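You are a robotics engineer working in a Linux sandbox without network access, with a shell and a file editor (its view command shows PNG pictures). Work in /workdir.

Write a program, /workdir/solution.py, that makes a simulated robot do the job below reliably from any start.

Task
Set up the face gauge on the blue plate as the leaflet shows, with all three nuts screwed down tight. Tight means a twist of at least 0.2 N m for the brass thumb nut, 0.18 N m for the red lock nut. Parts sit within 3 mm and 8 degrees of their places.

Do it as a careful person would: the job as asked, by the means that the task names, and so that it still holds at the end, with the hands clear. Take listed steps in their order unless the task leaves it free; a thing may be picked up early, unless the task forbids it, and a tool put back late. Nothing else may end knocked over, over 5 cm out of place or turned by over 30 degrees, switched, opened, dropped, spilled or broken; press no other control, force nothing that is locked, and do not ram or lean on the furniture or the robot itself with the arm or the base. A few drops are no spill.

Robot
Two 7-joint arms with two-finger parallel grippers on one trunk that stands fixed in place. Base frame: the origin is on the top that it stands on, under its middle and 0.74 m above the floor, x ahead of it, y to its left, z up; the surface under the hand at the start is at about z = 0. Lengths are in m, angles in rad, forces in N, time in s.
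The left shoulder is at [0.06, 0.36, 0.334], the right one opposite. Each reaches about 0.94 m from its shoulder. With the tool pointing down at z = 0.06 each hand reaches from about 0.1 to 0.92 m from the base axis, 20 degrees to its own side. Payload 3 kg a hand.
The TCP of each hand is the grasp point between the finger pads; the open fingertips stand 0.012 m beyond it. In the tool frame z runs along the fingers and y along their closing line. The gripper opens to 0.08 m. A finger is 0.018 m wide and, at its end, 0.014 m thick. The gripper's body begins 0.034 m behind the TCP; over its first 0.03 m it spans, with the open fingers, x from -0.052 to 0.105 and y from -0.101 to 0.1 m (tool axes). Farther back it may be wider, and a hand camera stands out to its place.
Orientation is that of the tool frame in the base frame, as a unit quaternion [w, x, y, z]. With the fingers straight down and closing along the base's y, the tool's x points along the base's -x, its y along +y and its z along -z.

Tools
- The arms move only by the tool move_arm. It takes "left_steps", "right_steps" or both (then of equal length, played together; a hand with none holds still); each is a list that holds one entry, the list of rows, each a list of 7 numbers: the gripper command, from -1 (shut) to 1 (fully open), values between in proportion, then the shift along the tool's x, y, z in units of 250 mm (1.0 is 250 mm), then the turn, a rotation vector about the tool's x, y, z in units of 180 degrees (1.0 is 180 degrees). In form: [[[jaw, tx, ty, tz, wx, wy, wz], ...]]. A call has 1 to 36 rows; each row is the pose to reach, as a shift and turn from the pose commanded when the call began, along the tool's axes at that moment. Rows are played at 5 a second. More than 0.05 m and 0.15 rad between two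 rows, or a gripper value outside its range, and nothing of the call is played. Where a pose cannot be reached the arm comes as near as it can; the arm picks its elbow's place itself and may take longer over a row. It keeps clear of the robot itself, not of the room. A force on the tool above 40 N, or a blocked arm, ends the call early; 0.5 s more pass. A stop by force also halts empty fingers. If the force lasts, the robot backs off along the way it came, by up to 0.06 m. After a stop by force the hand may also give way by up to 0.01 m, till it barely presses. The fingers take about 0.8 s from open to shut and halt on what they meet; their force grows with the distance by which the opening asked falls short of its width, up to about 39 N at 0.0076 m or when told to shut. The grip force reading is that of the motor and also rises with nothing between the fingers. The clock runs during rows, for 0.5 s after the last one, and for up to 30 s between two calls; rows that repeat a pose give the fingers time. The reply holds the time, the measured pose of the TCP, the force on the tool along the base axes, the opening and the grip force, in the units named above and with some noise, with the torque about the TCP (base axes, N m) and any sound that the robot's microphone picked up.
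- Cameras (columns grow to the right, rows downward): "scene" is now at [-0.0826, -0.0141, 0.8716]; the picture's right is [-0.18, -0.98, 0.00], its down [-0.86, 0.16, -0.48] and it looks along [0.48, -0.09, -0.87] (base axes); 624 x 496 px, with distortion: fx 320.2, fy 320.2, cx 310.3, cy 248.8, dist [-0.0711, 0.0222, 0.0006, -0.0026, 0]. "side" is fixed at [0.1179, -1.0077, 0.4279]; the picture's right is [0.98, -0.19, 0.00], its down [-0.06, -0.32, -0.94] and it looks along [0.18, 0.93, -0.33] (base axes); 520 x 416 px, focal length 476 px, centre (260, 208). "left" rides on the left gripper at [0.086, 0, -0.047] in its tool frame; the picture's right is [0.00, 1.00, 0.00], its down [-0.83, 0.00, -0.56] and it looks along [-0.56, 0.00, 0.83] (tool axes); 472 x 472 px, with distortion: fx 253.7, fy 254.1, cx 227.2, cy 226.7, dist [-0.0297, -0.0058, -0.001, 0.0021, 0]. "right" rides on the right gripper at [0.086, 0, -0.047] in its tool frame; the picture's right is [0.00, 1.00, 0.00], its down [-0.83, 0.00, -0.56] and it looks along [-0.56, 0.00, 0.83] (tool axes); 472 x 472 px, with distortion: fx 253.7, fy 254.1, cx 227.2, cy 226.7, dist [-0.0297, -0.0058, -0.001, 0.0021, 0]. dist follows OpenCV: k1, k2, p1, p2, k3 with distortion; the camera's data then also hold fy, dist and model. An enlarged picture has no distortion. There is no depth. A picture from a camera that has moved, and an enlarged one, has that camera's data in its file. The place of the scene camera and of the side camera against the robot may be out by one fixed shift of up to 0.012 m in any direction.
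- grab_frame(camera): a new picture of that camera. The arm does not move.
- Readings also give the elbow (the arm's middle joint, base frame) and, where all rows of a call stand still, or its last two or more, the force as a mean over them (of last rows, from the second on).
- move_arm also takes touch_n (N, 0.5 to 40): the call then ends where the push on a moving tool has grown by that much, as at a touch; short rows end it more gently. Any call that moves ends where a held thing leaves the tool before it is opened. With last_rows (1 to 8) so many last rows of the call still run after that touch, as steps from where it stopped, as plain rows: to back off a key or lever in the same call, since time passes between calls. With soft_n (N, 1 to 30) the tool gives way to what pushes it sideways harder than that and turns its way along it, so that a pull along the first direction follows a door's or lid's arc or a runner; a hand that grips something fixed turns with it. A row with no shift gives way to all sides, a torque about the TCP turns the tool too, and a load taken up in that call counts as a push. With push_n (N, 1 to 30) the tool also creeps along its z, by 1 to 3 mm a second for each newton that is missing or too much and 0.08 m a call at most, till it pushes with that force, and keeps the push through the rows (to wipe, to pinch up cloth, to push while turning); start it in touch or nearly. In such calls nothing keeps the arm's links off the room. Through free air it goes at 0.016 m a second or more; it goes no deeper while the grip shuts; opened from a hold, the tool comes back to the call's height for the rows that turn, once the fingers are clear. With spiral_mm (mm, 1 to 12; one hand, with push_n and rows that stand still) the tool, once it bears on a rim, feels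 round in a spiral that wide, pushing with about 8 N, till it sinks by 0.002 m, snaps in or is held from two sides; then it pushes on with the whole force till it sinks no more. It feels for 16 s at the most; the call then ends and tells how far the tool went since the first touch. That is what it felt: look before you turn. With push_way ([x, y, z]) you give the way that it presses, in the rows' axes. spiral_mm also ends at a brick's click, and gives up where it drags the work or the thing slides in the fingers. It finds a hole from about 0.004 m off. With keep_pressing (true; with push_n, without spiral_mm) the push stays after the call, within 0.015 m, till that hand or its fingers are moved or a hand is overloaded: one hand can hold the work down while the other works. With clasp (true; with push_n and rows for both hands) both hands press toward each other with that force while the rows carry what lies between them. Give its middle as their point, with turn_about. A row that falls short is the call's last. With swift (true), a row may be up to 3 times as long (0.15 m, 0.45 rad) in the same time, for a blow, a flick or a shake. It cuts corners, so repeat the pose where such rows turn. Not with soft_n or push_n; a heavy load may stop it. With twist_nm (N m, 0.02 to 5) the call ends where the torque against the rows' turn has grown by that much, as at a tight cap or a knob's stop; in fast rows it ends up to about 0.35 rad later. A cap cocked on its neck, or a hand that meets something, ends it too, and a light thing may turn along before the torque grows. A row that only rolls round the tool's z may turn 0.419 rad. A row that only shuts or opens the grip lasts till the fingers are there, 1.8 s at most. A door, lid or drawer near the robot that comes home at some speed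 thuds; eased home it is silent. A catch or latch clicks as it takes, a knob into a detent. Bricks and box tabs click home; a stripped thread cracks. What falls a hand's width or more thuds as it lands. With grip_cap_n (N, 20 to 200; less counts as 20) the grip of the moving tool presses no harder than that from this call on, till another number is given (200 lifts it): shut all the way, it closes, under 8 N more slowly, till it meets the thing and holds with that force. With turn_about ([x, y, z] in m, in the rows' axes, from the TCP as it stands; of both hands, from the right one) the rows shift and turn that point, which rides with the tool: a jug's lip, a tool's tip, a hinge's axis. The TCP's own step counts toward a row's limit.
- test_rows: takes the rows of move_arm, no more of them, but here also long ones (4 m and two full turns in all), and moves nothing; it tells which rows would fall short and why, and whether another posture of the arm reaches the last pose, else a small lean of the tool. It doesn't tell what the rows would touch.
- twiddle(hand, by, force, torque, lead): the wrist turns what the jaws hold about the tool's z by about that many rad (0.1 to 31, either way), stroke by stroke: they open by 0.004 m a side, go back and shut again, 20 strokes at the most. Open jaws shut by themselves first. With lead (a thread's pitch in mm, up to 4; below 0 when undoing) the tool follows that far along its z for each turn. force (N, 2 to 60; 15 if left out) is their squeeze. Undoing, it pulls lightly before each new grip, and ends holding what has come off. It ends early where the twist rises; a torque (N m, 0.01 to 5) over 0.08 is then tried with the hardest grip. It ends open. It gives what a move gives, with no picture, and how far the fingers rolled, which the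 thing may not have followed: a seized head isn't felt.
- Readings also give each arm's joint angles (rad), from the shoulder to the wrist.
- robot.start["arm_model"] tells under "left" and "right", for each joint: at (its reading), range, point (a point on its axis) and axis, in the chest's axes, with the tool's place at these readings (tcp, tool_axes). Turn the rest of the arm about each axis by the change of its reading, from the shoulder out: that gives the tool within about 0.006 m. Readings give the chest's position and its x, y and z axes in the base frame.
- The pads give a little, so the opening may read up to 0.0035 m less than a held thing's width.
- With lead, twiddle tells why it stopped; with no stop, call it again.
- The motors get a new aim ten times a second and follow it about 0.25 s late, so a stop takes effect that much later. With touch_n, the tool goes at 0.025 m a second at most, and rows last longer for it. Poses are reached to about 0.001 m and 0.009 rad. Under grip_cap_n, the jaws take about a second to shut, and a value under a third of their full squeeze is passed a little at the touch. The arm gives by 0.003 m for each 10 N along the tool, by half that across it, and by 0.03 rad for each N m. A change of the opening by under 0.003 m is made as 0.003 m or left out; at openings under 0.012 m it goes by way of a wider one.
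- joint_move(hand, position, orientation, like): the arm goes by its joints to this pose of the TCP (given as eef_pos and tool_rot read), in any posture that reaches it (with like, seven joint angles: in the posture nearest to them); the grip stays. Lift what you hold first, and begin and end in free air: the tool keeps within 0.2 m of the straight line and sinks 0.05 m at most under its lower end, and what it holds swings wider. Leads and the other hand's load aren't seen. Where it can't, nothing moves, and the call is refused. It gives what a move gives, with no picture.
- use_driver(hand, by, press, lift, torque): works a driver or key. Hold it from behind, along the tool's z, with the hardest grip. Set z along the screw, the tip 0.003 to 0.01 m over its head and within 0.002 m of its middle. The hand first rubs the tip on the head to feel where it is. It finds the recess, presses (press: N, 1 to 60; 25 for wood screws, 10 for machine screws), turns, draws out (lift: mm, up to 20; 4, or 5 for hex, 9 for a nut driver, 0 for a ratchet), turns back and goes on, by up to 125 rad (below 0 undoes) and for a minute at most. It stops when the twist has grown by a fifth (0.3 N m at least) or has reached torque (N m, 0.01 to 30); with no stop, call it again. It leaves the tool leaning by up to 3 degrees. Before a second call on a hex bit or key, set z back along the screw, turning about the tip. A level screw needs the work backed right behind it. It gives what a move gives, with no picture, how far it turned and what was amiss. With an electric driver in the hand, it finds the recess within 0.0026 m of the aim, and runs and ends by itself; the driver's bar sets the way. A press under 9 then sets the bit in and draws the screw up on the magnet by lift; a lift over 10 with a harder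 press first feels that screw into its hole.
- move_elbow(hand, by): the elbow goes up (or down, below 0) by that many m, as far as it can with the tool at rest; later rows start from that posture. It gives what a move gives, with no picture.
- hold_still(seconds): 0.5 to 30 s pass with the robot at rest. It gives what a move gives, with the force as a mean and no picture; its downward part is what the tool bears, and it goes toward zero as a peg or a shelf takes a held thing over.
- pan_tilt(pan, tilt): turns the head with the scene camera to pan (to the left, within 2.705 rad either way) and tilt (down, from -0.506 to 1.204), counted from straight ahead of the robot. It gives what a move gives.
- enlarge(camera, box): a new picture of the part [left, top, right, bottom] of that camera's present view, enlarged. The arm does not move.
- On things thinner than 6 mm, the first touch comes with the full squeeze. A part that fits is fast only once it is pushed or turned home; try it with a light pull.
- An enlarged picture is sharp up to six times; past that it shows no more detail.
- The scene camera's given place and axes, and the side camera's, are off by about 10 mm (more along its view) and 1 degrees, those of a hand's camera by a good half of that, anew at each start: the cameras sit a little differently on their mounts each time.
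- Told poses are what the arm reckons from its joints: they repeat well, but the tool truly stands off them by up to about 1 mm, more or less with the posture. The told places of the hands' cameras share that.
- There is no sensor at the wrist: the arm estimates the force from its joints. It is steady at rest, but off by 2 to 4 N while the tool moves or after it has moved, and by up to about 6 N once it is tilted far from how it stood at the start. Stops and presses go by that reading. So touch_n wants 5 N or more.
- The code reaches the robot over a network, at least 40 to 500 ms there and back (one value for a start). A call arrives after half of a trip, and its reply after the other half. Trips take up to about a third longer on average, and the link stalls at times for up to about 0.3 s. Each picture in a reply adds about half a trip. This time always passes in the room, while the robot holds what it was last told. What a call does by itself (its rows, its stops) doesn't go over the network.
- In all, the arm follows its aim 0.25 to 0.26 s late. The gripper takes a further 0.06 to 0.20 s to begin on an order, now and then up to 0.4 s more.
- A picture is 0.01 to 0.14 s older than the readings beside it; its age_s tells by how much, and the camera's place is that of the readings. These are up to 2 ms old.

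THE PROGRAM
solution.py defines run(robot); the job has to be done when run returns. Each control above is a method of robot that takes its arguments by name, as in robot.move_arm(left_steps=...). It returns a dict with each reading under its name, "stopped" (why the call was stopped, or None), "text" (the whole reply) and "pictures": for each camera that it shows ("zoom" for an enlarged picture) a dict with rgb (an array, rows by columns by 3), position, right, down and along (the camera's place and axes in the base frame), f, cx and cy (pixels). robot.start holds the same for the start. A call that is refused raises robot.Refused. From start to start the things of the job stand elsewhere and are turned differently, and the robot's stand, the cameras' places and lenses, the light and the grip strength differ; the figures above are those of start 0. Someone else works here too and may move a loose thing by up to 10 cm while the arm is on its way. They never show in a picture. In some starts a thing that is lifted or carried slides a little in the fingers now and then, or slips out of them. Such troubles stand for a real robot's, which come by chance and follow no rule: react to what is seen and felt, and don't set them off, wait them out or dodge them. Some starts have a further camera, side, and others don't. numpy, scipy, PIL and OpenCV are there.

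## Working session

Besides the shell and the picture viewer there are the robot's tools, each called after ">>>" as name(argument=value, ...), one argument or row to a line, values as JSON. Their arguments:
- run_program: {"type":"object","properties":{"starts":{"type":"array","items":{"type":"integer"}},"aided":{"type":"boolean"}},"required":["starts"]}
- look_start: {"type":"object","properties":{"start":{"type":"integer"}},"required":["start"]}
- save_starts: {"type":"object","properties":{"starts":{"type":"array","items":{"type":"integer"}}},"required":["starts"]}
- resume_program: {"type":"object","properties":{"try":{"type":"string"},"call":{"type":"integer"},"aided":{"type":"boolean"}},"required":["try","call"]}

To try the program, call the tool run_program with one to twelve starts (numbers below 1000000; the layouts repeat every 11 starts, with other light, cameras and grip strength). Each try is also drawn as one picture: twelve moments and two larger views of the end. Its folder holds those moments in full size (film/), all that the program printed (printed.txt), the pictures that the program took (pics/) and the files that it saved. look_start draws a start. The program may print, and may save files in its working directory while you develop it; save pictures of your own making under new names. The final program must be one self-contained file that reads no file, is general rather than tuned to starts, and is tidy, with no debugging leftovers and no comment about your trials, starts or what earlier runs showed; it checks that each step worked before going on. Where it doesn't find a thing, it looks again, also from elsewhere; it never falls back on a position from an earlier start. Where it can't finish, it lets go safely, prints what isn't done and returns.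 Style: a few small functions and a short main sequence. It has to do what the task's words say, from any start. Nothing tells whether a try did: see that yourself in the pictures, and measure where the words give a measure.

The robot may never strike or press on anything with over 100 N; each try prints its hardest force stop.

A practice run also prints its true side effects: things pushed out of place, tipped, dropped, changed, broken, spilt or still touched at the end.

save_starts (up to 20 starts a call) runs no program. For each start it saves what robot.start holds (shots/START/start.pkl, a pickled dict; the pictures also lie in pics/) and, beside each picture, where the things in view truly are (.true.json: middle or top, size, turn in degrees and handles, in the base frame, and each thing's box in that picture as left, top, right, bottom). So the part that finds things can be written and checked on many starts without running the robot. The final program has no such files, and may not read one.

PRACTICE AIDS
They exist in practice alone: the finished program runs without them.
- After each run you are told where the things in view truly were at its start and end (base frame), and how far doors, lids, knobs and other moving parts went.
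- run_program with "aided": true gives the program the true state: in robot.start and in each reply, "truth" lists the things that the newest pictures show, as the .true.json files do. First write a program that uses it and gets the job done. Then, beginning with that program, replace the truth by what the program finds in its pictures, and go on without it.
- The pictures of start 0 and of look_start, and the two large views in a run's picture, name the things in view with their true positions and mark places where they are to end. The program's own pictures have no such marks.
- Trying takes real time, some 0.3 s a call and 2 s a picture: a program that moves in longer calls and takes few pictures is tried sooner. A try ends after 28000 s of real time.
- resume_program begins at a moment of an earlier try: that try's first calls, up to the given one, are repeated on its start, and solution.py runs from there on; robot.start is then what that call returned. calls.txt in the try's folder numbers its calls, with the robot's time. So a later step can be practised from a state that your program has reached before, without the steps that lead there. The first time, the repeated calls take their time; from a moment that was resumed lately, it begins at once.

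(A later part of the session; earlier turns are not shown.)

```bash
cd /workdir && cat src/70_handling* src/75_taking*
```

```text
# ---------------------------------------------------------------- close looks

def inspect(bench, arm, thing):
    """Sets right the poses of a loose thing and its neighbours from a close look; the thing is lost if it is not there."""
    view = arm.look(thing.corners(), border=0.025)
    for other in bench.loose():
        if other is not thing and view.inside(view.project(other.corners())).mean() > 0.3:
            score, T = Finder(view, bench.solids(other)).best(other.kind, other.pose)
            if score > 0.5 and gap(T, other.pose)[0] < 5 * MM:
                other.pose = T
    finder = Finder(view, bench.solids(thing))
    options = finder.polished(thing.kind, thing.pose, 0) + finder.candidates(thing.kind, finder.view.project(thing.middle()).astype(int), 0.012)
    options += finder.polished(thing.kind, max(options, key=lambda option: option[0])[1], 0.01)
    score, T = max(options, key=lambda option: option[0])
    log("inspect", view.number, thing.kind.name, [round(float(s), 2) for s, _ in options], ((apply(T, thing.shape.middle) - thing.middle()) / MM).round(1), T[2, :3].round(2))  # DEBUG
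    if score < 0.42:
        bench.ghosts.append(thing.middle())
        raise Lost(thing, thing.middle(), f"the {thing.kind.name} is not where it was seen")
    thing.pose, thing.examined = thing.kind.nearest(T, thing.pose), True


IN_FINGERS = np.array([2 * MM, 0.2 * MM, 2 * MM, 0.01, 0.1, 0.01])


def load_fits(arm, border, scale, shifts, pitches):
    """Yields (score, pose in the hand) for the held part, from starts that are shifted and pitched in the plane of the pads."""
    thing, pads = arm.load, hand_boxes(arm.span + 3 * MM)[:2]
    view = arm.look(apply(arm.tool @ thing.in_hand, thing.shape.corners), border).within(arm.tool)
    view = view.reduced(scale / view.scale(np.zeros(3)))
    for step, pitch in itertools.product(shifts, pitches):
        T = fit([view], thing.shape, pose(step) @ turn(pitch * Y) @ thing.in_hand, IN_FINGERS, (14, 10, 7, 5, 4, 3, 2))
        pinched = 0 < box_distance(apply(T, thing.shape.cloud), pads).mean() < 4 * MM
        yield pinched * support([view], thing.shape, T), T


def measure_load(arm, slid=False):
    """Finds how the held part really sits between the fingers: near where it was, or else anywhere between the pads."""
    thing, fall = arm.load, unit(0.2 * Z - arm.tool[2, :3] * [1, 0, 1])
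    near = [(down * fall + aside * np.cross(fall, Y)) * MM for down in (0, 3, 6, 9) for aside in (0, -3, 3)]
    fits = load_fits(arm, 0.008, 9000, near, (0, -0.25, 0.25))
    score, T = next(fits)
    if score < 0.55 or slid:
        score, T = max((score, T), *fits, key=lambda option: option[0])
    if score < 0.5 or slid:
        far = load_fits(arm, 0.03, 4000, block(range(-16, 17, 4), [0], range(-8, 29, 4)), np.linspace(-0.75, 0.75, 7))
        score, T = max((score + 0.05, T), *far, key=lambda option: option[0])
    log("in hand", thing.kind.name, score, (change(thing.in_hand, T) / [MM, MM, MM, DEG, DEG, DEG]).round(2))  # DEBUG
    if score > 0.35:
        thing.in_hand = thing.kind.nearest(T, thing.in_hand)


NEARLY = np.array([MM, MM, 0.5 * MM, 0.002, 0.002, 0.004])
ON_POST = np.array([0.3 * MM, 0.3 * MM, 2 * MM, 0.008, 0.008, 0.02])
ON_COLUMN = np.array([MM, MM, 2 * MM, 0.03, 0.03, 0.03])
IN_SOCKET = np.array([0.1 * MM, 0.1 * MM, 0.1 * MM, 0.005, 0.005, 0.01])


def sight_column(bench, arm, plate, held):
    """The column's pose; as it has play in its socket, a view from above makes it true at the threaded tip."""
    column = next(thing for thing in bench.things if thing.shape is COLUMN)
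    view = arm.look(column.corners(), border=0.005)
    view, covers, start = view.reduced(7000 / view.scale(column.middle())), held + bench.solids(column), plate @ inverse(bench.plate) @ column.pose
    T = fit([view], COLUMN, start, IN_SOCKET, (10, 7, 5, 4, 3, 2, 2), covers)
    T = T if support([view], COLUMN, T, covers) > 0.35 else start
    tips = [fit([view], COLUMN_TIP, shift(x, y) @ T, NEARLY * [1, 1, 0.2, 0.1, 0.1, 0.1], (5, 4, 3, 2, 2), held)
            for x, y in itertools.product((0, -1.2 * MM, 1.2 * MM), repeat=2)]
    score, tip = max(((support([view], COLUMN_TIP, tip, held), tip) for tip in tips), key=lambda option: option[0])
    log("column", view.number, support([view], COLUMN, T, covers), (change(start, T) / [MM, MM, MM, DEG, DEG, DEG]).round(2), "tip", score, ((apply(tip, 0.08 * Z) - apply(start, 0.08 * Z)) / MM).round(2))  # DEBUG
    return tip if score > 0.5 and view.pose[2, 2] < -0.6 else T


def sight_seat(bench, arm, seat):
    """The seat's pose as this arm has it from where it is now."""
    held = [(arm.load.shape, arm.tool @ arm.load.in_hand)] if arm.load else []
    view = arm.look([seat_pose(bench, seat)[:3, 3], apply(bench.plate, PLATE.middle * [1, 1, 0])], border=0.075)
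    covers = held + [solid for solid in bench.solids() if solid[0] is not PLATE]
    plate = fit([view], PLATE, bench.plate, NEARLY, (7, 5, 4, 3, 2, 2), covers)
    log("plate", view.number, support([view], PLATE, plate, covers), (change(bench.plate, plate) / [MM, MM, MM, DEG, DEG, DEG]).round(2))  # DEBUG
    if support([view], PLATE, plate, covers) < 0.3 or gap(plate, bench.plate)[0] > 3 * MM:
        plate = bench.plate
    return seat.pose(plate, sight_column(bench, arm, plate, held) if seat.on_column else None)


def height_in_seat(bench, arm, thing, seat):
    """Looks for a thing in its seat or part of the way into it; sets its pose and gives its height, or None."""
    covers, start = bench.solids(thing), thing.kind.nearest(sight_seat(bench, arm, seat), thing.pose)
    view = arm.look([apply(shift(z=up) @ start, thing.shape.corners) for up in (0, seat.depth)], border=0.01)
    view, options = view.reduced(4500 / view.scale(start[:3, 3])), []
    for up in np.arange(0, seat.depth + MM, 3 * MM):
        T = fit([view], thing.shape, shift(z=up) @ start, ON_COLUMN if seat.on_column else ON_POST, (10, 8, 6, 5, 4, 3, 2, 2), covers)
        if np.linalg.norm(change(start, T)[:2]) < 3.5 * MM:
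            options.append((support([view], thing.shape, T, covers) - 0.05 * (T[2, 3] - start[2, 3] > 2 * MM), T))
    score, T = max(options, key=lambda option: option[0], default=(0, start))
    log("seated", view.number, score, (change(start, T) / [MM, MM, MM, DEG, DEG, DEG]).round(2), "t", arm.reply["t"])  # DEBUG
    if score < 0.38:
        return None
    thing.pose = T
    return T[2, 3] - start[2, 3]


# ---------------------------------------------------------------- taking and leaving

HOME = 1.8 * MM


def close_in(arm, T):
    """Takes the open hand along its fingers to T, feeling for anything in the way; tells whether it got there."""
    start, before = arm.tool.copy(), T @ shift(z=-SET_BACK)
    if not arm.can_move(before, T):
        log("cannot", arm.name)  # DEBUG
        return False
    if arm.move(before, touch_n=12):
        arm.settle(before)
        arm.slide(T[:3, 3] - before[:3, 3], pace=0.004, hold=2, touch_n=8)
    log("in", arm.reply["stopped"], (change(T, arm.tool) / [MM, MM, MM, DEG, DEG, DEG]).round(2))  # DEBUG
    if gap(arm.tool, T)[0] < 2.5 * MM:
        return True
    arm.move(before, start)
    return False


def close_on(arm, thing, grip):
    """Shuts the jaws on a thing; the reading that follows makes sure that it is between them."""
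    arm.set_jaws(SHUT)
    log("closed", arm.name, arm.width / MM, "of", grip.width / MM, arm.reply[f"{arm.name}_grasp_force"], arm.force)  # DEBUG
    if not arm.spans(grip.width):
        arm.set_jaws(max(arm.width, grip.width) + 8 * MM)
        arm.move(arm.tool @ shift(z=-LOOK_BACK), pace=0.012)
        raise Lost(thing, thing.middle(), f"the fingers did not close on the {thing.kind.name}")
    arm.load, arm.span = thing, grip.width
    thing.in_hand = thing.kind.nearest(inverse(arm.tool) @ thing.pose, inverse(grip.tool))


def let_go(arm, play):
    """Opens the jaws just enough and draws the hand back along its fingers."""
    arm.load = None
    arm.set_jaws(arm.span + play)
    arm.slide(-0.02 * arm.tool[:3, 2], pace=0.007, hold=0)
    arm.slide((0.02 - LOOK_BACK) * arm.tool[:3, 2])


def leave(arm, play):
    """Lets go of the held thing where it is."""
    thing = arm.load
    thing.pose, thing.in_hand = arm.tool @ thing.in_hand, None
    let_go(arm, play)


def held_grip(arm):
    return Grip(inverse(arm.load.in_hand), arm.span, 0.0)


def approach(bench, hold):
    """Brings the arm to the start of a hold's way; a hold that it cannot get to is not tried again."""
    if not bench.bring(hold.arm, hold.joints, hold.station.spot):
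        bench.barred.append(hold)
        raise Trouble(f"the {hold.arm.name} arm found no way")


def pick(bench, thing, hold, plan):
    """Picks up a thing. Where a close look shows that the hold will not do, plan() gives one anew."""
    for _ in range(4):
        arm = hold.arm
        log("hold", thing.kind.name, thing.middle(), arm.name, describe(hold.grip), hold.cost, hold.play)  # DEBUG
        approach(bench, hold)
        arm.set_jaws(hold.grip.width + hold.play)
        last, expected = hold, thing.pose
        inspect(bench, arm, thing)
        as_expected = np.less(gap(expected, thing.pose), (5 * MM, 0.2)).all()
        hold = as_expected and same_hold(bench, thing, last) or plan()
        if hold is None:
            return
        if hold.arm is arm and np.less(gap(arm.tool, hold.station.way(hold.tool, True)[0]), (0.025, 0.3)).all():
            break
    else:
        bench.barred.append(hold)
        return
    if abs(hold.grip.width + hold.play - last.grip.width - last.play) > MM:
        arm.set_jaws(hold.grip.width + hold.play)
    if not close_in(arm, hold.tool):
        bench.barred.append(hold)
        bench.doubt = thing.middle()
        raise Trouble(f"the hand did not get to the {thing.kind.name}")
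    close_on(arm, thing, hold.grip)
    thing.tries = 0
    arm.slide(hold.station.rise[1], pace=0.007, hold=0)
    arm.slide(hold.station.rise[-1] - hold.station.rise[1])


def drag(arm, thing, T, step):
    """Presses the shut fingertips lightly on a thing at T and drags it by a step; a close look later shows where it went."""
    arm.set_jaws(SHUT)
    if not close_in(arm, shift(z=3 * MM) @ T):
        raise Trouble(f"the fingertips did not get to the {thing.kind.name}")
    arm.slide(-8 * MM * Z, pace=0.002, touch_n=5)
    log("pressed", bool(arm.reply["stopped"]), (arm.tool[:3, 3] - T[:3, 3]) / MM, arm.force)  # DEBUG
    arm.slide(-2 * MM * Z, pace=0.001)
    arm.slide(step, pace=0.003)
    log("drawn", arm.reply["stopped"], (arm.tool[:3, 3] - T[:3, 3]) / MM, arm.force)  # DEBUG
    moved = (arm.tool[:3, 3] - T[:3, 3]) * [1, 1, 0]
    thing.pose, thing.examined, thing.shifts = pose(0.9 * moved) @ thing.pose, False, thing.shifts + 1
    lifted = pose(moved + 5 * MM * Z) @ T
    arm.move(lifted, lifted @ shift(z=-LOOK_BACK), pace=0.012)


def lower(arm, goal, above, force):
    """Lowers the held part from that height over its goal until it is there or bears on something; gives the height left."""
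    tip = arm.load.in_hand[:3, 3]
    arm.move(shift(z=above) @ goal)
    arm.settle(shift(z=above) @ goal, tip)
    arm.slide(-(above + 0.3 * MM) * Z, pace=0.003, hold=2, touch_n=force)
    log("lowered", bool(arm.reply["stopped"]), ((apply(arm.tool, tip) - apply(goal, tip)) / MM).round(2), arm.force)  # DEBUG
    return arm.tool[2, 3] - goal[2, 3]


def feel_in(arm, goal):
    """Feels round for the hole with the part pressed on its rim; gives the height left."""
    arm.play(arm.rows([arm.tool], hold=3), push_n=10, spiral_mm=3, push_way=(-arm.tool[2, :3]).tolist())
    log("spiral", arm.reply["stopped"], (change(goal, arm.tool)[:3] / MM).round(2), arm.force)  # DEBUG
    return arm.tool[2, 3] - goal[2, 3]


def press_home(arm, seat, goal):
    """Lowers the held part into its seat, feeling for the way in if it bears on the rim."""
    if lower(arm, goal, seat.depth + 0.004, 12) > HOME and feel_in(arm, goal) > HOME:
        name = arm.load.kind.name
        arm.slide((goal[2, 3] + seat.depth + 0.018 - arm.tool[2, 3]) * Z, pace=0.01)
        raise Trouble(f"the {name} did not go into its seat")


def twiddle(arm, seat, by):
    """Turns the nut between the jaws by so many radians at most; tells whether its twist has risen past what is asked."""
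    arm.read(arm.robot.twiddle(hand=arm.name, by=by, force=15, torque=1.1 * seat.twist, lead=math.copysign(seat.lead, by)))
    arm.jaws = arm.span + TWIDDLE_PLAY
    log("twiddle", arm.tool[:3, 3], arm.force, arm.joints[6], arm.width, brief(arm.reply))  # DEBUG
    return "torque asked for" in (arm.reply["stopped"] or "")


def nip_up(arm, seat):
    """Gives a tight nut a slow last turn in the hardest grip, for a margin on its twist."""
    back = arm.tool @ turn(-0.6 * Z)
    if arm.can_move(back):
        arm.move(back)
    arm.set_jaws(SHUT)
    log("nip from", arm.joints[6], arm.reply[f"{arm.name}_wrist_torque"], arm.reply[f"{arm.name}_grasp_force"], yaws(arm))  # DEBUG
    arm.move(*(arm.tool @ turn(step * Z) for step in np.linspace(0.05, 0.6, 12)), twist_nm=2 * seat.twist)
    log("nip to", arm.joints[6], arm.reply[f"{arm.name}_wrist_torque"], brief(arm.reply), yaws(arm))  # DEBUG


def run_down(arm, seat, goal):
    """Turns the nut down its thread, keeping the fingers level with it, and nips it up; tells whether it got tight."""
    level = arm.tool[2, 3]
    for _ in range(5):
        if twiddle(arm, seat, 31):
            nip_up(arm, seat)
            return True
        level = max(goal[2, 3], level - arm.reply["fingers rolled"] / (2 * math.pi) * seat.lead * MM)
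        arm.slide((level - arm.tool[2, 3]) * Z)
    return False


def screw_down(bench, arm, seat, goal):
    """Sets the held nut on its thread and screws it down; tells whether it is tight at the foot of the thread."""
    if lower(arm, goal, seat.depth + 0.004, 6) > seat.depth - 2 * MM:
        feel_in(arm, goal)
    thing, grip = arm.load, held_grip(arm)
    thing.pose, thing.in_hand, arm.load = arm.tool @ thing.in_hand, None, None
    for attempt in range(3):
        if attempt:
            if not close_in(arm, thing.pose @ shift(*-grip.tool[:2, 3]) @ grip.tool):
                continue
            twiddle(arm, seat, -2 * math.pi)
        tight = run_down(arm, seat, goal)
        thing.pose = thing.kind.nearest(thing.pose, arm.tool @ inverse(grip.tool))
        let_go(arm, TWIDDLE_PLAY)
        height = height_in_seat(bench, arm, thing, seat)
        if height is None and not tight:
            raise Lost(thing, goal[:3, 3], f"the {thing.kind.name} is not on its thread")
        if tight and (height or 0) < 4 * MM:
            return True
    return False


def insert(bench, arm, seat, hold):
    """Puts the held part in its seat, and makes sure by touch and by eye that it is home."""
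    thing = arm.load
    thing.tries += 1
    approach(bench, hold)
    arm.move(shift(z=seat.depth + 0.018) @ hold.tool, touch_n=12)
    place = sight_seat(bench, arm, seat)
    measure_load(arm)
    goal = thing.kind.nearest(place, arm.tool @ thing.in_hand) @ inverse(thing.in_hand)
    if np.greater(gap(goal, hold.tool), (4 * MM, 0.06)).any():
        return
    if seat.lead:
        seat.slack = not screw_down(bench, arm, seat, goal)
        return seat.fill(thing, seat_pose(bench, seat))
    press_home(arm, seat, goal)
    leave(arm, hold.play)
    height = height_in_seat(bench, arm, thing, seat)
    if height is None:
        raise Lost(thing, place[:3, 3], f"the {thing.kind.name} does not show in its seat")
    if height < 4 * MM:
        seat.fill(thing, seat_pose(bench, seat))


def put_down(bench, arm):
    """Lays the held thing on a free spot of the table."""
    thing = arm.load
    measure_load(arm)
    holds = (spare_station(bench, thing, spot).hold(arm, held_grip(arm)) for spot in spare_spots(bench, thing, arm, arm.tool[:3, 3]))
    hold = next(filter(None, holds), None)
    if hold is None:
        bench.barred.clear()
        raise Trouble(f"there is no room to lay the {thing.kind.name} down")
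    approach(bench, hold)
    lower(arm, hold.tool, 0.012, 8)
    leave(arm, 10 * MM)
    thing.pose, thing.examined, thing.shifts = hold.tool @ inverse(hold.grip.tool), False, thing.shifts + 1
    thing.pose[2, 3] -= thing.corners()[:, 2].min()


def plan_take(bench, giver, target):
    """The grip with which the other hand can take the held thing over and bring it to the target, or None."""
    give = held_grip(giver)
    best = two_handed(bench, giver.load.kind, [(0.0, give)], lambda _: [Hold(0.0, giver, give)], target)
    return best and best[2]


def hand_over(bench, giver, take):
    """Passes the held thing to the other hand."""
    thing, taker = giver.load, bench.other(giver)
    thing.tries += 1
    log("hand over", describe(held_grip(giver)), describe(take))  # DEBUG
    bench.park(taker)
    if not any(travel(giver, bench.obstacles(giver), joints) for _, _, joints in meetings(bench, giver, held_grip(giver), take)[:4]):
        raise Trouble("the hands found no place to meet")
    measure_load(giver)
    shallower = (take._replace(tool=take.tool @ shift(z=-back * MM)) for back in (0, 0.7, 1.4, 2.1))
    T, take = giver.tool @ thing.in_hand, next((grip for grip in shallower if crowding(held_grip(giver), grip) < np.inf), None)
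    posture = take and bench.obstacles(taker).posture(taker, T @ take.tool @ shift(z=-LOOK_BACK), T @ take.tool, hands=False)
    if not posture:
        raise Trouble("the other hand cannot come to the part")
    taker.set_jaws(take.width + 8 * MM)
    bench.go(taker, posture[1])
    view, covers = taker.look(apply(T, thing.shape.corners), border=0.012), [(fingers(round(giver.width, 4)), giver.tool)]
    view = view.reduced(6000 / view.scale(T[:3, 3]))
    seen = fit([view], thing.shape, T, NEARLY * [1, 1, 2, 3, 3, 1.5], (16, 12, 9, 7, 5, 4, 3, 2), covers)
    log("offered", view.number, support([view], thing.shape, seen, covers), (change(T, seen) / [MM, MM, MM, DEG, DEG, DEG]).round(2))  # DEBUG
    thing.pose = thing.kind.nearest(seen, T) if support([view], thing.shape, seen, covers) > 0.3 else T
    giver.read(taker.reply)
    if not close_in(taker, thing.pose @ take.tool):
        raise Trouble("the other hand did not get to the part")
    close_on(taker, thing, take)
    giver.read(taker.reply)
    let_go(giver, 5 * MM)
    bench.park(giver)
```

```bash
cd /workdir && cat src/55_grips* src/65_seats* src/80_job* src/90_main*
```

```text
# ---------------------------------------------------------------- grips

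Grip = collections.namedtuple("Grip", "tool width cost")
# Where a kind may be pinched, in mm: a frame whose y is the closing line, the width there, the x and z ranges
# of the faces that the pads meet, and the x and z values at which the pads may be set on them.
ACROSS, ENDWISE = np.eye(4), turn(math.pi / 2 * X)
PINCHES = {
    "button": [(ACROSS, 12.06, (0, 0), (0, 11.2), [0], [-5, 6, 8, 10]), (ACROSS, 7.9, (0, 0), (-10.7, 0), [0], [-9.5, -5.5]),
               (ENDWISE, 24, (-1.8, 1.8), (-1.8, 1.8), [0], [0])],
    "pilot": [(ACROSS, 24.46, (0, 0), (0, 31.4), [0], [1, 8, 16, 22, 28]),
              (shift(z=9.25 * MM) @ ENDWISE, 49.3, (-2, 2), (-2, 2), [0], [0])],
    "ring": [(ACROSS, 52.1, (0, 0), (0.7, 14.5), [0], [6.5, 9]),
             (shift(z=7.6 * MM) @ ENDWISE, 15.25, (-8, 8), (14.5, 24), [0], [19])],
    "sleeve": [(ACROSS, 18.04, (0, 0), (0, 27.4), [0], [3, 10, 16, 19, 23]),
               (shift(z=13.65 * MM) @ ENDWISE, 27.3, (-2, 2), (-2, 2), [0], [0])],
    "brass nut": [(ACROSS, 26.2, (0, 0), (4.7, 14.2), [0], [6, 9, 10, 12]),
                  (shift(z=7.5 * MM) @ ENDWISE, 15, (-6, 6), (-6, 6), [0], [0, 4])],
    "red nut": [(ACROSS, 25.2, (0, 0), (4.7, 14.2), [0], [6, 9, 10, 12]),
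                (shift(z=7.5 * MM) @ ENDWISE, 15, (-6, 6), (-6, 6), [0], [0, 4])],
    "clamp": [(ACROSS, 21.7, (-28.8, 14.3), (0, 11), [-20, -8, 4, 12], [5, 6, 9]),
              (shift(z=5.5 * MM) @ ENDWISE, 11, (-28.8, 14.3), (-10.8, 10.8), [-22, 6], [0]),
              (shift(x=1.05 * MM) @ turn(math.pi / 2 * Z), 59.7, (-5.9, 5.9), (0, 4.3), [0], [6])],
    "column": [(ACROSS, 19.6, (-9.8, 9.8), (0, 58.2), [0], [10, 29, 48, 52])],
    "dial": [(pose(DIAL_HEAD) @ turn(math.pi / 2 * Z), 15.75, (-14, 14), (-14, 14), [-6, 0, 6], [0, 6]),
             (ACROSS, 23.4, (-67, 13.9), (0, 13.9), [-35, -22, -10], [4, 7])]}


@functools.cache
def grips(kind):
    """The ways to hold a kind, as tool poses in its frame, with a cost that is low for a firm hold."""
    found = []
    for frame, width, xs, zs, at_x, at_z in PINCHES[kind.name]:
        face = apply(frame, block(np.linspace(*xs, 1 + 20 * (xs[0] < xs[1])), [0], np.linspace(*zs, 41)))
        depths = (7.5, 2) if kind.name in ("pilot", "sleeve", "dial") else (7.5,)
        flips = (0, math.pi) if kind.order == 1 else (0,)
        asides = (0, -4, 4, -6, 6) if kind.name == "button" else (0, -4, 4)
        pitches = [0] if kind.order == ROUND and abs(frame[2, 1]) > 0.9 else [*range(-165, 181, 15), -23, 23]
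        for x, z, pitch, flip, aside, depth in itertools.product(at_x, at_z, pitches, flips, asides, depths):
            G = frame @ shift(x * MM, 0, z * MM) @ turn(pitch * DEG * Y) @ DOWN @ turn(flip * Z) @ shift(aside * MM, 0, -depth * MM)
            held = apply(inverse(G), face)
            held = held[(np.abs(held[:, 0]) < 8.5 * MM) & (np.abs(held[:, 2] - 2.5 * MM) < 9 * MM)]
            spread = math.sqrt(held.var(0).sum()) if len(held) else 0
            if spread > 0.9 * MM and box_distance(apply(inverse(G), kind.shape.cloud), hand_boxes((width + 7) * MM)[2:]).min() > 3 * MM:
                if box_distance(apply(inverse(G), kind.shape.cloud), hand_boxes((width + 0.6) * MM)[:2]).min() > 0:
                    lever = np.linalg.norm(apply(G, held.mean(0)) - kind.shape.middle)
                    found.append(Grip(G, width * MM, 4 * MM / spread + (held[:, 0].mean() / (4 * MM)) ** 2 + (lever / 0.03) ** 2))
    return sorted(found, key=lambda grip: grip.cost)


def symmetries(kind):
    return np.array([turn(2 * math.pi * i / kind.order * Z) for i in range(kind.order)])


Hold = collections.namedtuple("Hold", "cost arm grip tool joints play station", defaults=[None] * 4)
LOOK_BACK, SET_BACK, LIFT, TWIDDLE_PLAY = 0.08, 0.028, 0.07, 12 * MM


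def way_up(thing, covers):
    """The shifts that lift a thing: straight up, or slanting away from what hangs over it or stands close by."""
    ways = [np.vstack([0 * Z, 0.02 * Z + np.outer(np.linspace(0, LIFT - 0.01, 5), unit(Z + slant))])
            for slant in (0 * Z, *circle(400, 0, sides=8), *circle(900, 0, sides=8))]
    guards = [(GUARDED[FOOT] if shape is FOOT else shape, T) for shape, T in covers if shape in GUARDED]

    def room(T):
        apart = min(shape.distance(apply(inverse(place) @ T, [thing.shape.middle]))[0] for shape, place in guards)
        return min(0.012, clearance(thing.shape, T, covers)) + 0.1 * min(0.115, apart)

    return max(ways, key=lambda way: min(room(pose(step) @ thing.pose) for step in way[2:]))


class Station:
    """A place where a part is to be taken or left, in any of some poses, and the holds that work there."""

    def __init__(self, bench, thing, poses, depth=0.0, taking=False, turning=False, costs=0.0):
        self.thing, self.poses, self.taking, self.turning, self.costs = thing, np.array(poses), taking, turning, costs
        self.covers, self.spot = bench.solids(thing), apply(poses[0], thing.shape.middle)
        self.rise = way_up(thing, self.covers) if taking else np.outer(np.linspace(0, depth + LIFT, 6), Z)
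        self.obstacles = {arm: bench.room(arm, self.spot, thing) for arm in bench.arms}
        self.barred, self.reaches, self.fits = bench.barred, {}, {}

    def way(self, T, empty):
        """Tool poses on the way to or from T, the farthest first: along the fingers when empty, else upward; both with the slant."""
        if empty:
            return [shift(*share * self.rise[-1, :2]) @ T @ shift(z=-back)
                    for back, share in ((LOOK_BACK, 1), (0.05, 0.42), (SET_BACK, 0), (0.015, 0), (0, 0))]
        return [pose(step) @ T for step in self.rise[::-1]]

    def tilts(self, grip):
        """For each pose, the cost of the tool's lean; infinite where the hand would be in the table."""
        tools = self.poses @ grip.tool
        lowest = (tools[:, 2, :3] @ hand_corners(grip.width).T).min(1) + tools[:, 2, 3]
        leans, off_axis = np.arccos(np.clip(-tools[:, 2, 2], -1, 1)), np.square(grip.tool[:2, 3] / (2.5 * MM)).sum()
        costs = self.costs + np.square(leans / 0.5) + self.turning * off_axis
        return np.where((lowest > 0.6 * MM) & (leans < (0.1 if self.turning else 1.6)), costs, np.inf)

    def squeeze(self, T, width):
        """The cost of the narrow gaps round a hand at T and on its way, and how much wider the jaws may open."""
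        key = (T.tobytes(), width)
        if key not in self.fits:
            options = [(self.narrowness(T, width, TWIDDLE_PLAY if self.turning else 8 * MM), 8 * MM)]
            if options[0][0] > 1 and not self.turning:
                options.append((self.narrowness(T, width, 4.5 * MM) + 1, 4.5 * MM))
            self.fits[key] = min(options)
        return self.fits[key]

    def narrowness(self, T, width, play):
        boxes = hand_boxes(width + play)
        boxes[0, 0, 1], boxes[1, 1, 1] = width / 2, -width / 2
        wanted, least = (np.where(np.arange(len(boxes)) < 2, *pair) * MM for pair in ((3, 9), (0.8, 2)))
        poses = self.way(T, self.taking)[::-1] + (self.way(T, not self.taking)[:-1] if T[2, 2] > -0.99 or self.rise[-1, :2].any() else [])
        poses += [T @ turn(a * DEG * Z) for a in range(15, 360, 15) if self.turning]
        gaps, obstacles = wanted, next(iter(self.obstacles.values()))
        for place in poses:
            gaps = np.minimum(gaps, obstacles.box_gaps(place, boxes))
            if (gaps < least).any():
                return np.inf
        shortfall = np.square(1 - gaps / wanted)
        return 4 * shortfall[:2].max() + 6 * shortfall[2:].max()

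    def reach(self, arm, T):
        """Cost and first posture of an arm's way to T, or None; poses that are much the same share one answer."""
        key = (arm, tuple((T[:3, 3] / 0.015).round()), tuple((T[:3, :3] / 0.05).round().ravel()))
        if key not in self.reaches:
            way = self.way(T, self.taking)
            found = self.obstacles[arm].posture(arm, way[0], way[2], T)
            if found:
                cost, joints = found
                cost += 0.04 * np.square(joints - arm.joints).sum() + self.turning * joints[6] ** 2
                cost += 1.5 * sum(arm is hold.arm and gap(T, hold.tool)[0] < 0.05 for hold in self.barred)
                if T[2, 2] > -0.99:
                    cost += 5 * (not self.obstacles[arm].posture(arm, self.way(T, not self.taking)[0], T, near=joints))
                if self.taking:
                    points = apply(self.thing.pose, self.thing.shape.cloud[::5])
                    cost += 4 * (1 - unhidden(points, (way[0] @ LENS)[:3, 3], self.covers).mean())
                found = cost, joints
            self.reaches[key] = found
        return self.reaches[key]

    def hold(self, arm, grip, limit=np.inf):
        """The best hold with this arm and grip, or None if none costs less than the limit."""
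        best, tilts = None, self.tilts(grip)
        for i in np.argsort(tilts):
            if tilts[i] >= limit:
                break
            T = self.poses[i] @ grip.tool
            if any(arm is hold.arm and np.less(gap(T, hold.tool), (0.01, 0.35)).all() for hold in self.barred):
                continue
            narrow, play = self.squeeze(T, grip.width)
            found = self.reach(arm, T) if tilts[i] + narrow < limit else None
            if found and tilts[i] + narrow + found[0] < limit:
                limit = tilts[i] + narrow + found[0]
                best = Hold(limit, arm, grip, T, found[1], play, self)
        return best


# ---------------------------------------------------------------- choosing holds

# A search ends once no grip that is left could be better than the best so far by more than this.
GOOD_ENOUGH, TOO_COSTLY = 3.0, 40.0


def ranked(kind, *stations):
    """The grips that the table allows at all these stations, each with the least that it can cost, the best first."""
    options = [(grip.cost + sum(station.tilts(grip).min() for station in stations), grip) for grip in grips(kind)]
    return sorted((option for option in options if option[0] < TOO_COSTLY), key=lambda option: option[0])


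def one_handed(arms, kind, *stations, limit=TOO_COSTLY):
    """Cost and first hold of the best grip that works at each of the stations in turn, or None."""
    best = None
    for least, grip in ranked(kind, *stations):
        if least + GOOD_ENOUGH > limit:
            break
        for arm in arms:
            cost, holds = least, []
            for station in stations:
                cost -= station.tilts(grip).min()
                holds.append(station.hold(arm, grip, limit - cost))
                if holds[-1] is None:
                    break
                cost += holds[-1].cost
            else:
                limit, best = cost, (cost, holds[0])
    return best


@functools.lru_cache(maxsize=64)
def hand_frame(width):
    """Points on the edges of a hand that closes on that width, and its boxes drawn out along its way back."""
    boxes = hand_boxes(width + 5 * MM)
    boxes[0, 0, 1], boxes[1, 1, 1] = width / 2, -width / 2
    points = [along(a, b, 4 * MM if i < 6 else 0.01) for i, corners in enumerate(box_corners(boxes))
              for a, b in itertools.combinations(corners, 2) if (a != b).sum() == 1]
    corners = box_corners(boxes).reshape(-1, 3)
    boxes[:, 0, 2] -= LOOK_BACK
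    return np.vstack([corners] + points), boxes


def crowding(first, second):
    """The cost of how close two hands come that hold the same part, on their ways in and out."""
    shortfall = 0.0
    for one, other in ((first, second), (second, first)):
        points, boxes = apply(inverse(other.tool) @ one.tool, hand_frame(one.width)[0]), hand_frame(other.width)[1]
        if box_distance(points[:16], boxes[:2]).min() < 0.9 * MM:
            return np.inf
        gaps = box_distance(points, boxes)
        if gaps[:6].min() < 0.9 * MM or gaps[6:].min() < 4 * MM:
            return np.inf
        shortfall = max(shortfall, 1 - gaps[:6].min() / (3 * MM), 1 - gaps[6:].min() / (15 * MM))
    return 5 * shortfall ** 2


def takeovers(kind, grip):
    """A grip as it may be set on the part from each of its like sides."""
    return [grip._replace(tool=S @ grip.tool) for S in symmetries(kind)[::max(1, kind.order // 4)]]


def two_handed(bench, kind, gives, holds_for, target, limit=TOO_COSTLY):
    """Cost, first hold and second grip of the best way to the target with a hand-over, or None.

    gives are ranked grips for the first hand; holds_for gives the holds that one of them allows."""
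    takes, best = ranked(kind, target), None
    first, second = functools.cache(lambda i: holds_for(gives[i][1])), functools.cache(lambda arm, j: target.hold(arm, takes[j][1]))
    sums = np.add.outer([least for least, _ in gives], [least for least, _ in takes])
    for i, j in zip(*np.unravel_index(np.argsort(sums, None)[:30000], sums.shape)):
        if sums[i, j] + 2 * GOOD_ENOUGH > limit:
            break
        give = gives[i][1]
        options = [(crowding(give, take), take) for take in takeovers(kind, takes[j][1]) if give.tool[:3, 2] @ take.tool[:3, 2] < 0.3]
        crowded, take = min(options, key=lambda option: option[0], default=(np.inf, None))
        for hold in first(i) if sums[i, j] + crowded + GOOD_ENOUGH < limit else ():
            leave = second(bench.other(hold.arm), j)
            if leave and give.cost + hold.cost + crowded + take.cost + leave.cost < limit:
                limit = give.cost + hold.cost + crowded + take.cost + leave.cost
                best = limit, hold, take
    return best


def meetings(bench, giver, give, take):
    """Where two hands can meet over the bench: (cost, the part's pose, the giver's posture), the best first."""
    taker, found = bench.other(giver), []
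    room = Obstacles(bench.solids())
    across = swing(give.tool[:3, 2] - take.tool[:3, 2], -giver.side * Y)
    for roll, yaw, slope in itertools.product(range(0, 360, 30), (0, -35, 35), (0, -35, 35)):
        R = turn(yaw * DEG * Z) @ turn(slope * DEG * X) @ turn(roll * DEG * Y) @ across
        if max((R @ grip.tool)[2, 2] for grip in (give, take)) > 0.3:
            continue
        for place in ((0.3, 0, 0.22), (0.38, 0, 0.32)):
            T = pose(place) @ R @ pose(-give.tool[:3, 3])
            ways = [(arm, [T @ grip.tool @ shift(z=-LOOK_BACK), T @ grip.tool]) for arm, grip in ((giver, give), (taker, take))]
            postures = [room.posture(arm, *way[::-1] if arm is giver else way) for arm, way in ways]
            if all(postures) and min(room.box_gaps(tool, hand_boxes(0.04)).min() for _, way in ways for tool in way) > 0.025:
                found.append((postures[0][0] + postures[1][0] + 10 * place[2], T, postures[0][1]))
    return sorted(found, key=lambda meeting: meeting[0])


# ---------------------------------------------------------------- the leaflet

class Seat:
    """Where a part belongs: on the plate or on the column (mm), how deep it goes in, and for a nut its thread and twist."""
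< truncated lines 263-282 >
...0 * np.sign(stud[1])) for stud in STUDS],
            [Seat("brass nut", *stud, 38.4, 13, lead=1.25, twist=0.2) for stud in STUDS],
            [Seat("column", *SOCKET, 0, 17)],
            [Seat("dial", 0, 0, 58.2, 26.2, on_column=True)],
            [Seat("red nut", 0, 0, 72.1, 12.3, on_column=True, lead=1.0, twist=0.18)]]


def seat_pose(bench, seat):
    column = next((thing.pose for thing in bench.things if thing.shape is COLUMN), None)
    return seat.pose(bench.plate, column)


def seat_station(bench, thing, seat, above=0.0):
    poses = shift(z=above) @ seat_pose(bench, seat) @ symmetries(thing.kind)
    return Station(bench, thing, poses, seat.depth, turning=seat.lead > 0)


def own_station(bench, thing):
    """Where a thing lies; one that is round and upright is taken as lined up with whatever stands nearest to it."""
    if thing.kind.order == ROUND and abs(thing.pose[2, 2]) > 0.99:
        _, beside = min(bench.solids(thing), key=lambda solid: solid[0].distance(apply(inverse(solid[1]), [thing.middle()]))[0])
        thing.pose = thing.pose @ turn(np.sign(thing.pose[2, 2]) * (heading(beside) - heading(thing.pose)) * Z)
    return Station(bench, thing, thing.pose @ symmetries(thing.kind), taking=True)


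def same_hold(bench, thing, hold):
    """A hold set right for where the thing really lies, with the hand turned no more than need be; or None."""
    station = own_station(bench, thing)
    station.costs = np.array([gap(T @ hold.grip.tool, hold.tool)[1] for T in station.poses])
    return station.hold(hold.arm, hold.grip, hold.cost + 2)


def spare_spots(bench, thing, arm, near):
    """A few free spots on the table in an arm's reach, the best first: roomy, and a little way from a point."""
    spots = block(range(190, 461, 30), range(-420, 421, 30), [0])
    own, other = (np.linalg.norm(spots - each.foot[:3, 3], axis=1) for each in (arm, bench.other(arm)))
    room = cKDTree(Obstacles(bench.solids()).points[:, :2]).query(spots[:, :2])[0] - thing.shape.radius
    costs = np.abs(np.linalg.norm((spots - near)[:, :2], axis=1) - 0.06) - 10 * np.minimum(room, 0.09)
    usable, chosen = (np.minimum(own, other) > 0.27) & (own < 0.72) & (room > 5 * MM), []
    for spot in spots[usable][np.argsort(costs[usable])]:
        if all(np.linalg.norm(spot - earlier) > 0.08 for earlier in chosen):
            chosen.append(spot)
    return chosen[:4]


def spare_station(bench, thing, spot):
    """A spot on the table, with all the ways in which a thing may be laid there."""
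    rests = [shift(z=0.5 * MM) @ thing.kind.lying(up, 0) @ S for up in thing.kind.rests
             for S in symmetries(thing.kind)[:1 if abs(up[2]) > 0.99 else None]]
    options = [(T, 0) for T in rests] + [(shift(z=2 * MM) @ T, 4) for T in rests if thing.in_hand is not None]
    if thing.in_hand is not None:
        # As a last resort it is let go just over the table, however it hangs from the fingers.
        reach = max(apply(thing.in_hand, thing.shape.corners)[:, 2].max(), 0.012)
        options.append((shift(z=reach + 2 * MM) @ DOWN @ thing.in_hand, 20))
    options = [(turn(yaw * DEG * Z) @ T, cost) for T, cost in options for yaw in range(0, 360, 30)]
    poses = [shift(*(spot - apply(T, thing.shape.middle))[:2]) @ T for T, _ in options]
    return Station(bench, thing, poses, costs=np.array([cost for _, cost in options]))


def plan_pick(bench, thing, seat):
    """The hold with which to pick up a thing so that it can go to its seat, by a hand-over if need be; or None."""
    source, target = own_station(bench, thing), seat_station(bench, thing, seat)
    best = one_handed(bench.arms, thing.kind, source, target)
    log("direct", best and best[0])  # DEBUG
    if not best or best[0] > 14:
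        best = two_handed(bench, thing.kind, ranked(thing.kind, source),
                          lambda grip: [hold for hold in (source.hold(arm, grip) for arm in bench.arms) if hold], target,
                          best[0] - 2 if best else TOO_COSTLY) or best
        log("relay", best and (best[0], *map(describe, best[2:])))  # DEBUG


def plan_shift(bench, thing):
    """The hold with which to pick up a thing so that it can be laid on a free spot; or None."""
    source, best = own_station(bench, thing), None
    for arm in bench.arms:
        for spot in spare_spots(bench, thing, arm, thing.middle())[:2]:
            best = one_handed([arm], thing.kind, source, spare_station(bench, thing, spot), limit=best[0] if best else TOO_COSTLY) or best


def ways_out(bench, thing):
    """The level shifts that take a thing out into the open without touching anything, the best first."""
    cloud, room = apply(thing.pose, thing.shape.cloud), Obstacles(bench.solids(thing))
    points = room.points[room.points[:, 2] > cloud[:, 2].min() + 2 * MM]
    solid, flat, guard = cKDTree(points), cKDTree(points[:, :2]), room.clouds[1][0]
    least = min(solid.query(cloud)[0].min(), 4 * MM) - MM
    ways = [np.outer(np.linspace(0, 1, 6), end) for length in (45, 25) for end in circle(length, 0, sides=16)]
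    ways = [way for way in ways if solid.query(cloud + way[:, None])[0].min() > least]
    return sorted(ways, key=lambda way: -min(flat.query((cloud + way[-1])[:, :2])[0].min(), 0.05) - min(guard.query(cloud + way[-1])[0].min(), 0.1))


def presses(thing):
    """The ways to set an edge of the shut fingertips on top of a thing, as grips of no width, the best first."""
    cloud = apply(thing.pose, thing.shape.cloud)
    top = cloud[cloud[:, 2] > cloud[:, 2].max() - 1.5 * MM]
    middle, found = top.mean(0), []
    points = thin_out(np.vstack([middle, middle + 0.7 * (top[(top @ circle(1, 0, sides=8).T).argmax(0)] - middle)]), 6 * MM)
    for point, yaw, pitch, aside in itertools.product(points, range(0, 360, 15), (15, -15, 30, -30, 45, 60), (0, -1, 1)):
        R = turn(yaw * DEG * Z) @ DOWN @ turn(pitch * DEG * Y)
        T = pose(point - apply(R, np.array([-9 * np.sign(pitch), 10 * aside, 12]) * MM)) @ R
        found.append(Grip(inverse(thing.pose) @ T, 0.0, abs(aside) + np.linalg.norm(point - middle) / 0.02 + abs(pitch) / 60))
    return sorted(found, key=lambda grip: grip.cost)


def plan_draw(bench, thing):
    """The hold with which the fingertips can drag a thing out into the open; or None."""
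    options = presses(thing)
    for way in ways_out(bench, thing)[:6:2]:
        station, best = Station(bench, thing, [thing.pose], taking=True), None
        station.rise = way
        for grip, arm in itertools.product(options, bench.arms):
            limit = (best.cost + best.grip.cost if best else TOO_COSTLY) - grip.cost
            if limit < GOOD_ENOUGH:
                break
            best = station.hold(arm, grip, limit) or best
        if best:
            return best
    return None


# ---------------------------------------------------------------- the job

def find_in_seat(bench, seat):
    """Looks from some side whether a part that has gone missing is in the seat; tells whether it is."""
    thing = Thing(seat.kind, seat_pose(bench, seat))
    arm = take_vantage(bench, bench.arms, thing.middle(), 0.2, RANDOM.uniform(0, 2 * math.pi, 4))
    height = height_in_seat(bench, arm, thing, seat) if arm else None
    if height is not None:
        bench.things.append(thing)
        if height < 4 * MM and not seat.lead:
            seat.fill(thing, seat_pose(bench, seat))
    return height is not None


def find_again(bench, seat):
    """Looks for what was lost or moved: in the seat and close by first, then with the head, then all over the bench."""
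    place = seat_pose(bench, seat)[:3, 3]
    near, bench.doubt = place if bench.doubt is None else bench.doubt, None
    kinds = [kind for kind in KINDS.values() if kind.name in PINCHES and bench.missing(kind)]
    if seat.kind in kinds and np.linalg.norm((near - place)[:2]) < 0.08 and any(find_in_seat(bench, seat) for _ in range(2)):
        return
    if kinds:
        glance(bench, near)
    if not kinds or any(bench.missing(kind) for kind in kinds):
        survey(bench, bench_picture(bench), (0.6, 0.38))
    search(bench, [seat.kind, *kinds], near)
    if not bench.loose(seat.kind):
        raise Trouble(f"no {seat.kind.name} was found")


def examine(bench, thing):
    """Takes a close look at a thing from wherever a hand's camera can see it."""
    thing.examined = True
    arm = take_vantage(bench, bench.arms, thing.middle(), 0.2)
    if arm:
        inspect(bench, arm, thing)


def shift_aside(bench, thing):
    """Moves a loose thing to a free spot; tells whether there was a way to."""
    hold = thing.kind.name in PINCHES and plan_shift(bench, thing)
    if hold:
        log("shift aside", thing.kind.name)  # DEBUG
        pick(bench, thing, hold, lambda: plan_shift(bench, thing))
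        if hold.arm.load or bench.other(hold.arm).load:
            put_down(bench, bench.holder())
    return bool(hold)


def draw_out(bench, thing):
    """Drags a loose thing out into the open with the fingertips on top of it; tells whether there was a way to."""
    hold = thing.kind.name in PINCHES and plan_draw(bench, thing)
    if not hold:
        return False
    arm, step = hold.arm, hold.station.rise[-1]
    log("draw out", thing.kind.name, thing.middle(), step, arm.name, hold.tool[:3, 2].round(2), hold.tool[:3, 0].round(2), hold.cost, hold.grip.cost)  # DEBUG
    approach(bench, hold)
    inspect(bench, arm, thing)
    if gap(thing.pose @ hold.grip.tool, hold.tool)[0] < 3 * MM:
        bench.barred.append(hold)
        drag(arm, thing, hold.tool, step)
    return True


def in_the_way(bench, seat):
    """The loose things that lie where the seat's part has to go."""
    place = seat_pose(bench, seat)
    return [thing for thing in bench.loose() if any(
        clearance(thing.shape, thing.pose, [(seat.kind.shape, shift(z=up) @ place)]) < 2 * MM for up in (0, seat.depth / 2, seat.depth))]


def make_way(bench, seat, things):
    """Moves one thing that may be keeping these parts from the seat: one on or near the seat, one near them, or one of them."""
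    crowded = not one_handed(bench.arms, seat.kind, seat_station(bench, things[0], seat))
    spots = np.array([seat_pose(bench, seat)[:3, 3]] if crowded else [thing.middle() for thing in things])
    apart = {other: np.linalg.norm(spots - other.middle(), axis=1).min() - other.shape.radius for other in bench.loose()}
    nearby = sorted((other for other in apart if apart[other] < 0.08), key=lambda other: (other.shifts, other not in things, apart[other]))
    if not any(move(bench, other) for move in (shift_aside, draw_out) for other in in_the_way(bench, seat) or nearby):
        bench.barred.clear()
        bench.doubt = spots[0]
        raise Trouble(f"there is no way to take the {seat.kind.name}")


def fetch(bench, seat):
    """Picks up a part for the seat, or else moves what keeps it from that."""
    place, blocking = seat_pose(bench, seat)[:3, 3], in_the_way(bench, seat)
    things = sorted(bench.loose(seat.kind), key=lambda thing: np.linalg.norm(thing.middle() - place) - thing.pose[2, 2] - 3 * (thing in blocking))
    for thing in things:
        hold = set(blocking) <= {thing} and plan_pick(bench, thing, seat)
        if hold:
            return pick(bench, thing, hold, lambda: plan_pick(bench, thing, seat))
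    unsure = next((thing for thing in blocking or things if not thing.examined), None)
    return examine(bench, unsure) if unsure else make_way(bench, seat, things)


def deliver(bench, arm, seat):
    """Takes the held thing one stage nearer to the seat: into it, into the other hand, or to a better place to be gripped."""
    if arm.load.kind is not seat.kind or arm.load.tries >= 3:
        return put_down(bench, arm)
    target = seat_station(bench, arm.load, seat, above=MM)
    hold = target.hold(arm, held_grip(arm))
    log("deliver", hold and hold.cost, describe(held_grip(arm)))  # DEBUG
    if not hold or hold.cost > 14:
        measure_load(arm)
        hold, take = target.hold(arm, held_grip(arm)), plan_take(bench, arm, target)
        if take and (not hold or hold.cost > 14):
            return hand_over(bench, arm, take)
    return insert(bench, arm, seat, hold) if hold else put_down(bench, arm)


def recover(bench, seat, trouble):
    """Forgets where a lost thing was, looks at one that has slid, and lifts the hands and their load clear of the work."""
    if isinstance(trouble, Lost) and not bench.holder():
        bench.things.remove(trouble.thing)
        bench.doubt, bench.unsure = trouble.near, [(seat.kind.shape, seat_pose(bench, seat))]
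    for arm in bench.arms:
        if arm.load and isinstance(trouble, Slid):
            measure_load(arm, slid=True)
        lowest = apply(arm.tool @ arm.load.in_hand, arm.load.shape.corners)[:, 2].min() if arm.load else np.inf
        rise = max(0.1 - arm.tool[2, 3], 0.06 - lowest)
        if rise > MM:
            arm.slide(rise * Z, pace=0.015, touch_n=10)


def install(bench, seat):
    """Gets a part into its seat, going on from whatever state each stage leaves."""
    trouble = None
    for _ in range(40):
        try:
            if trouble:
                pending, trouble = trouble, None
                recover(bench, seat, pending)
            if bench.holder():
                deliver(bench, bench.holder(), seat)
            elif bench.doubt is not None or not bench.loose(seat.kind):
                find_again(bench, seat)
            else:
                fetch(bench, seat)
        except (Trouble, bench.robot.Refused) as error:
            trouble = error
            print(f"{seat.kind.name}: {error}")
            log("TROUBLE", error)  # DEBUG
        if seat.thing:
            bench.barred.clear()
            bench.unsure = []
            return
    raise Trouble(f"the {seat.kind.name} could not be fitted")


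def clear_away(bench):
    """Lays down whatever is still held, at the worst straight below the hand, and takes both hands away from the work."""
    for attempt in range(4):
        try:
            arm = bench.holder()
            if arm and attempt < 2:
                put_down(bench, arm)
            elif arm:
                arm.slide(-arm.tool[2, 3] * Z, pace=0.02, touch_n=8)
                leave(arm, 10 * MM)
            for arm in bench.arms:
                bench.park(arm)
            return
        except (Trouble, bench.robot.Refused) as error:
            print(error)


def run(robot):
    bench = Bench(robot)
    seats = [seat for step in leaflet_steps() for seat in step]
    try:
        get_bearings(bench)
        for seat in seats:
            install(bench, seat)
    except (Trouble, robot.Refused) as error:
        print(error)
    clear_away(bench)
    undone = [f"a {seat.kind.name} is not {'tight' if seat.thing else 'fitted'}" for seat in seats if seat.slack or not seat.thing]
    print("Not done: " + "; ".join(undone) if undone else "The face gauge is set up and its three nuts are tight.")
```

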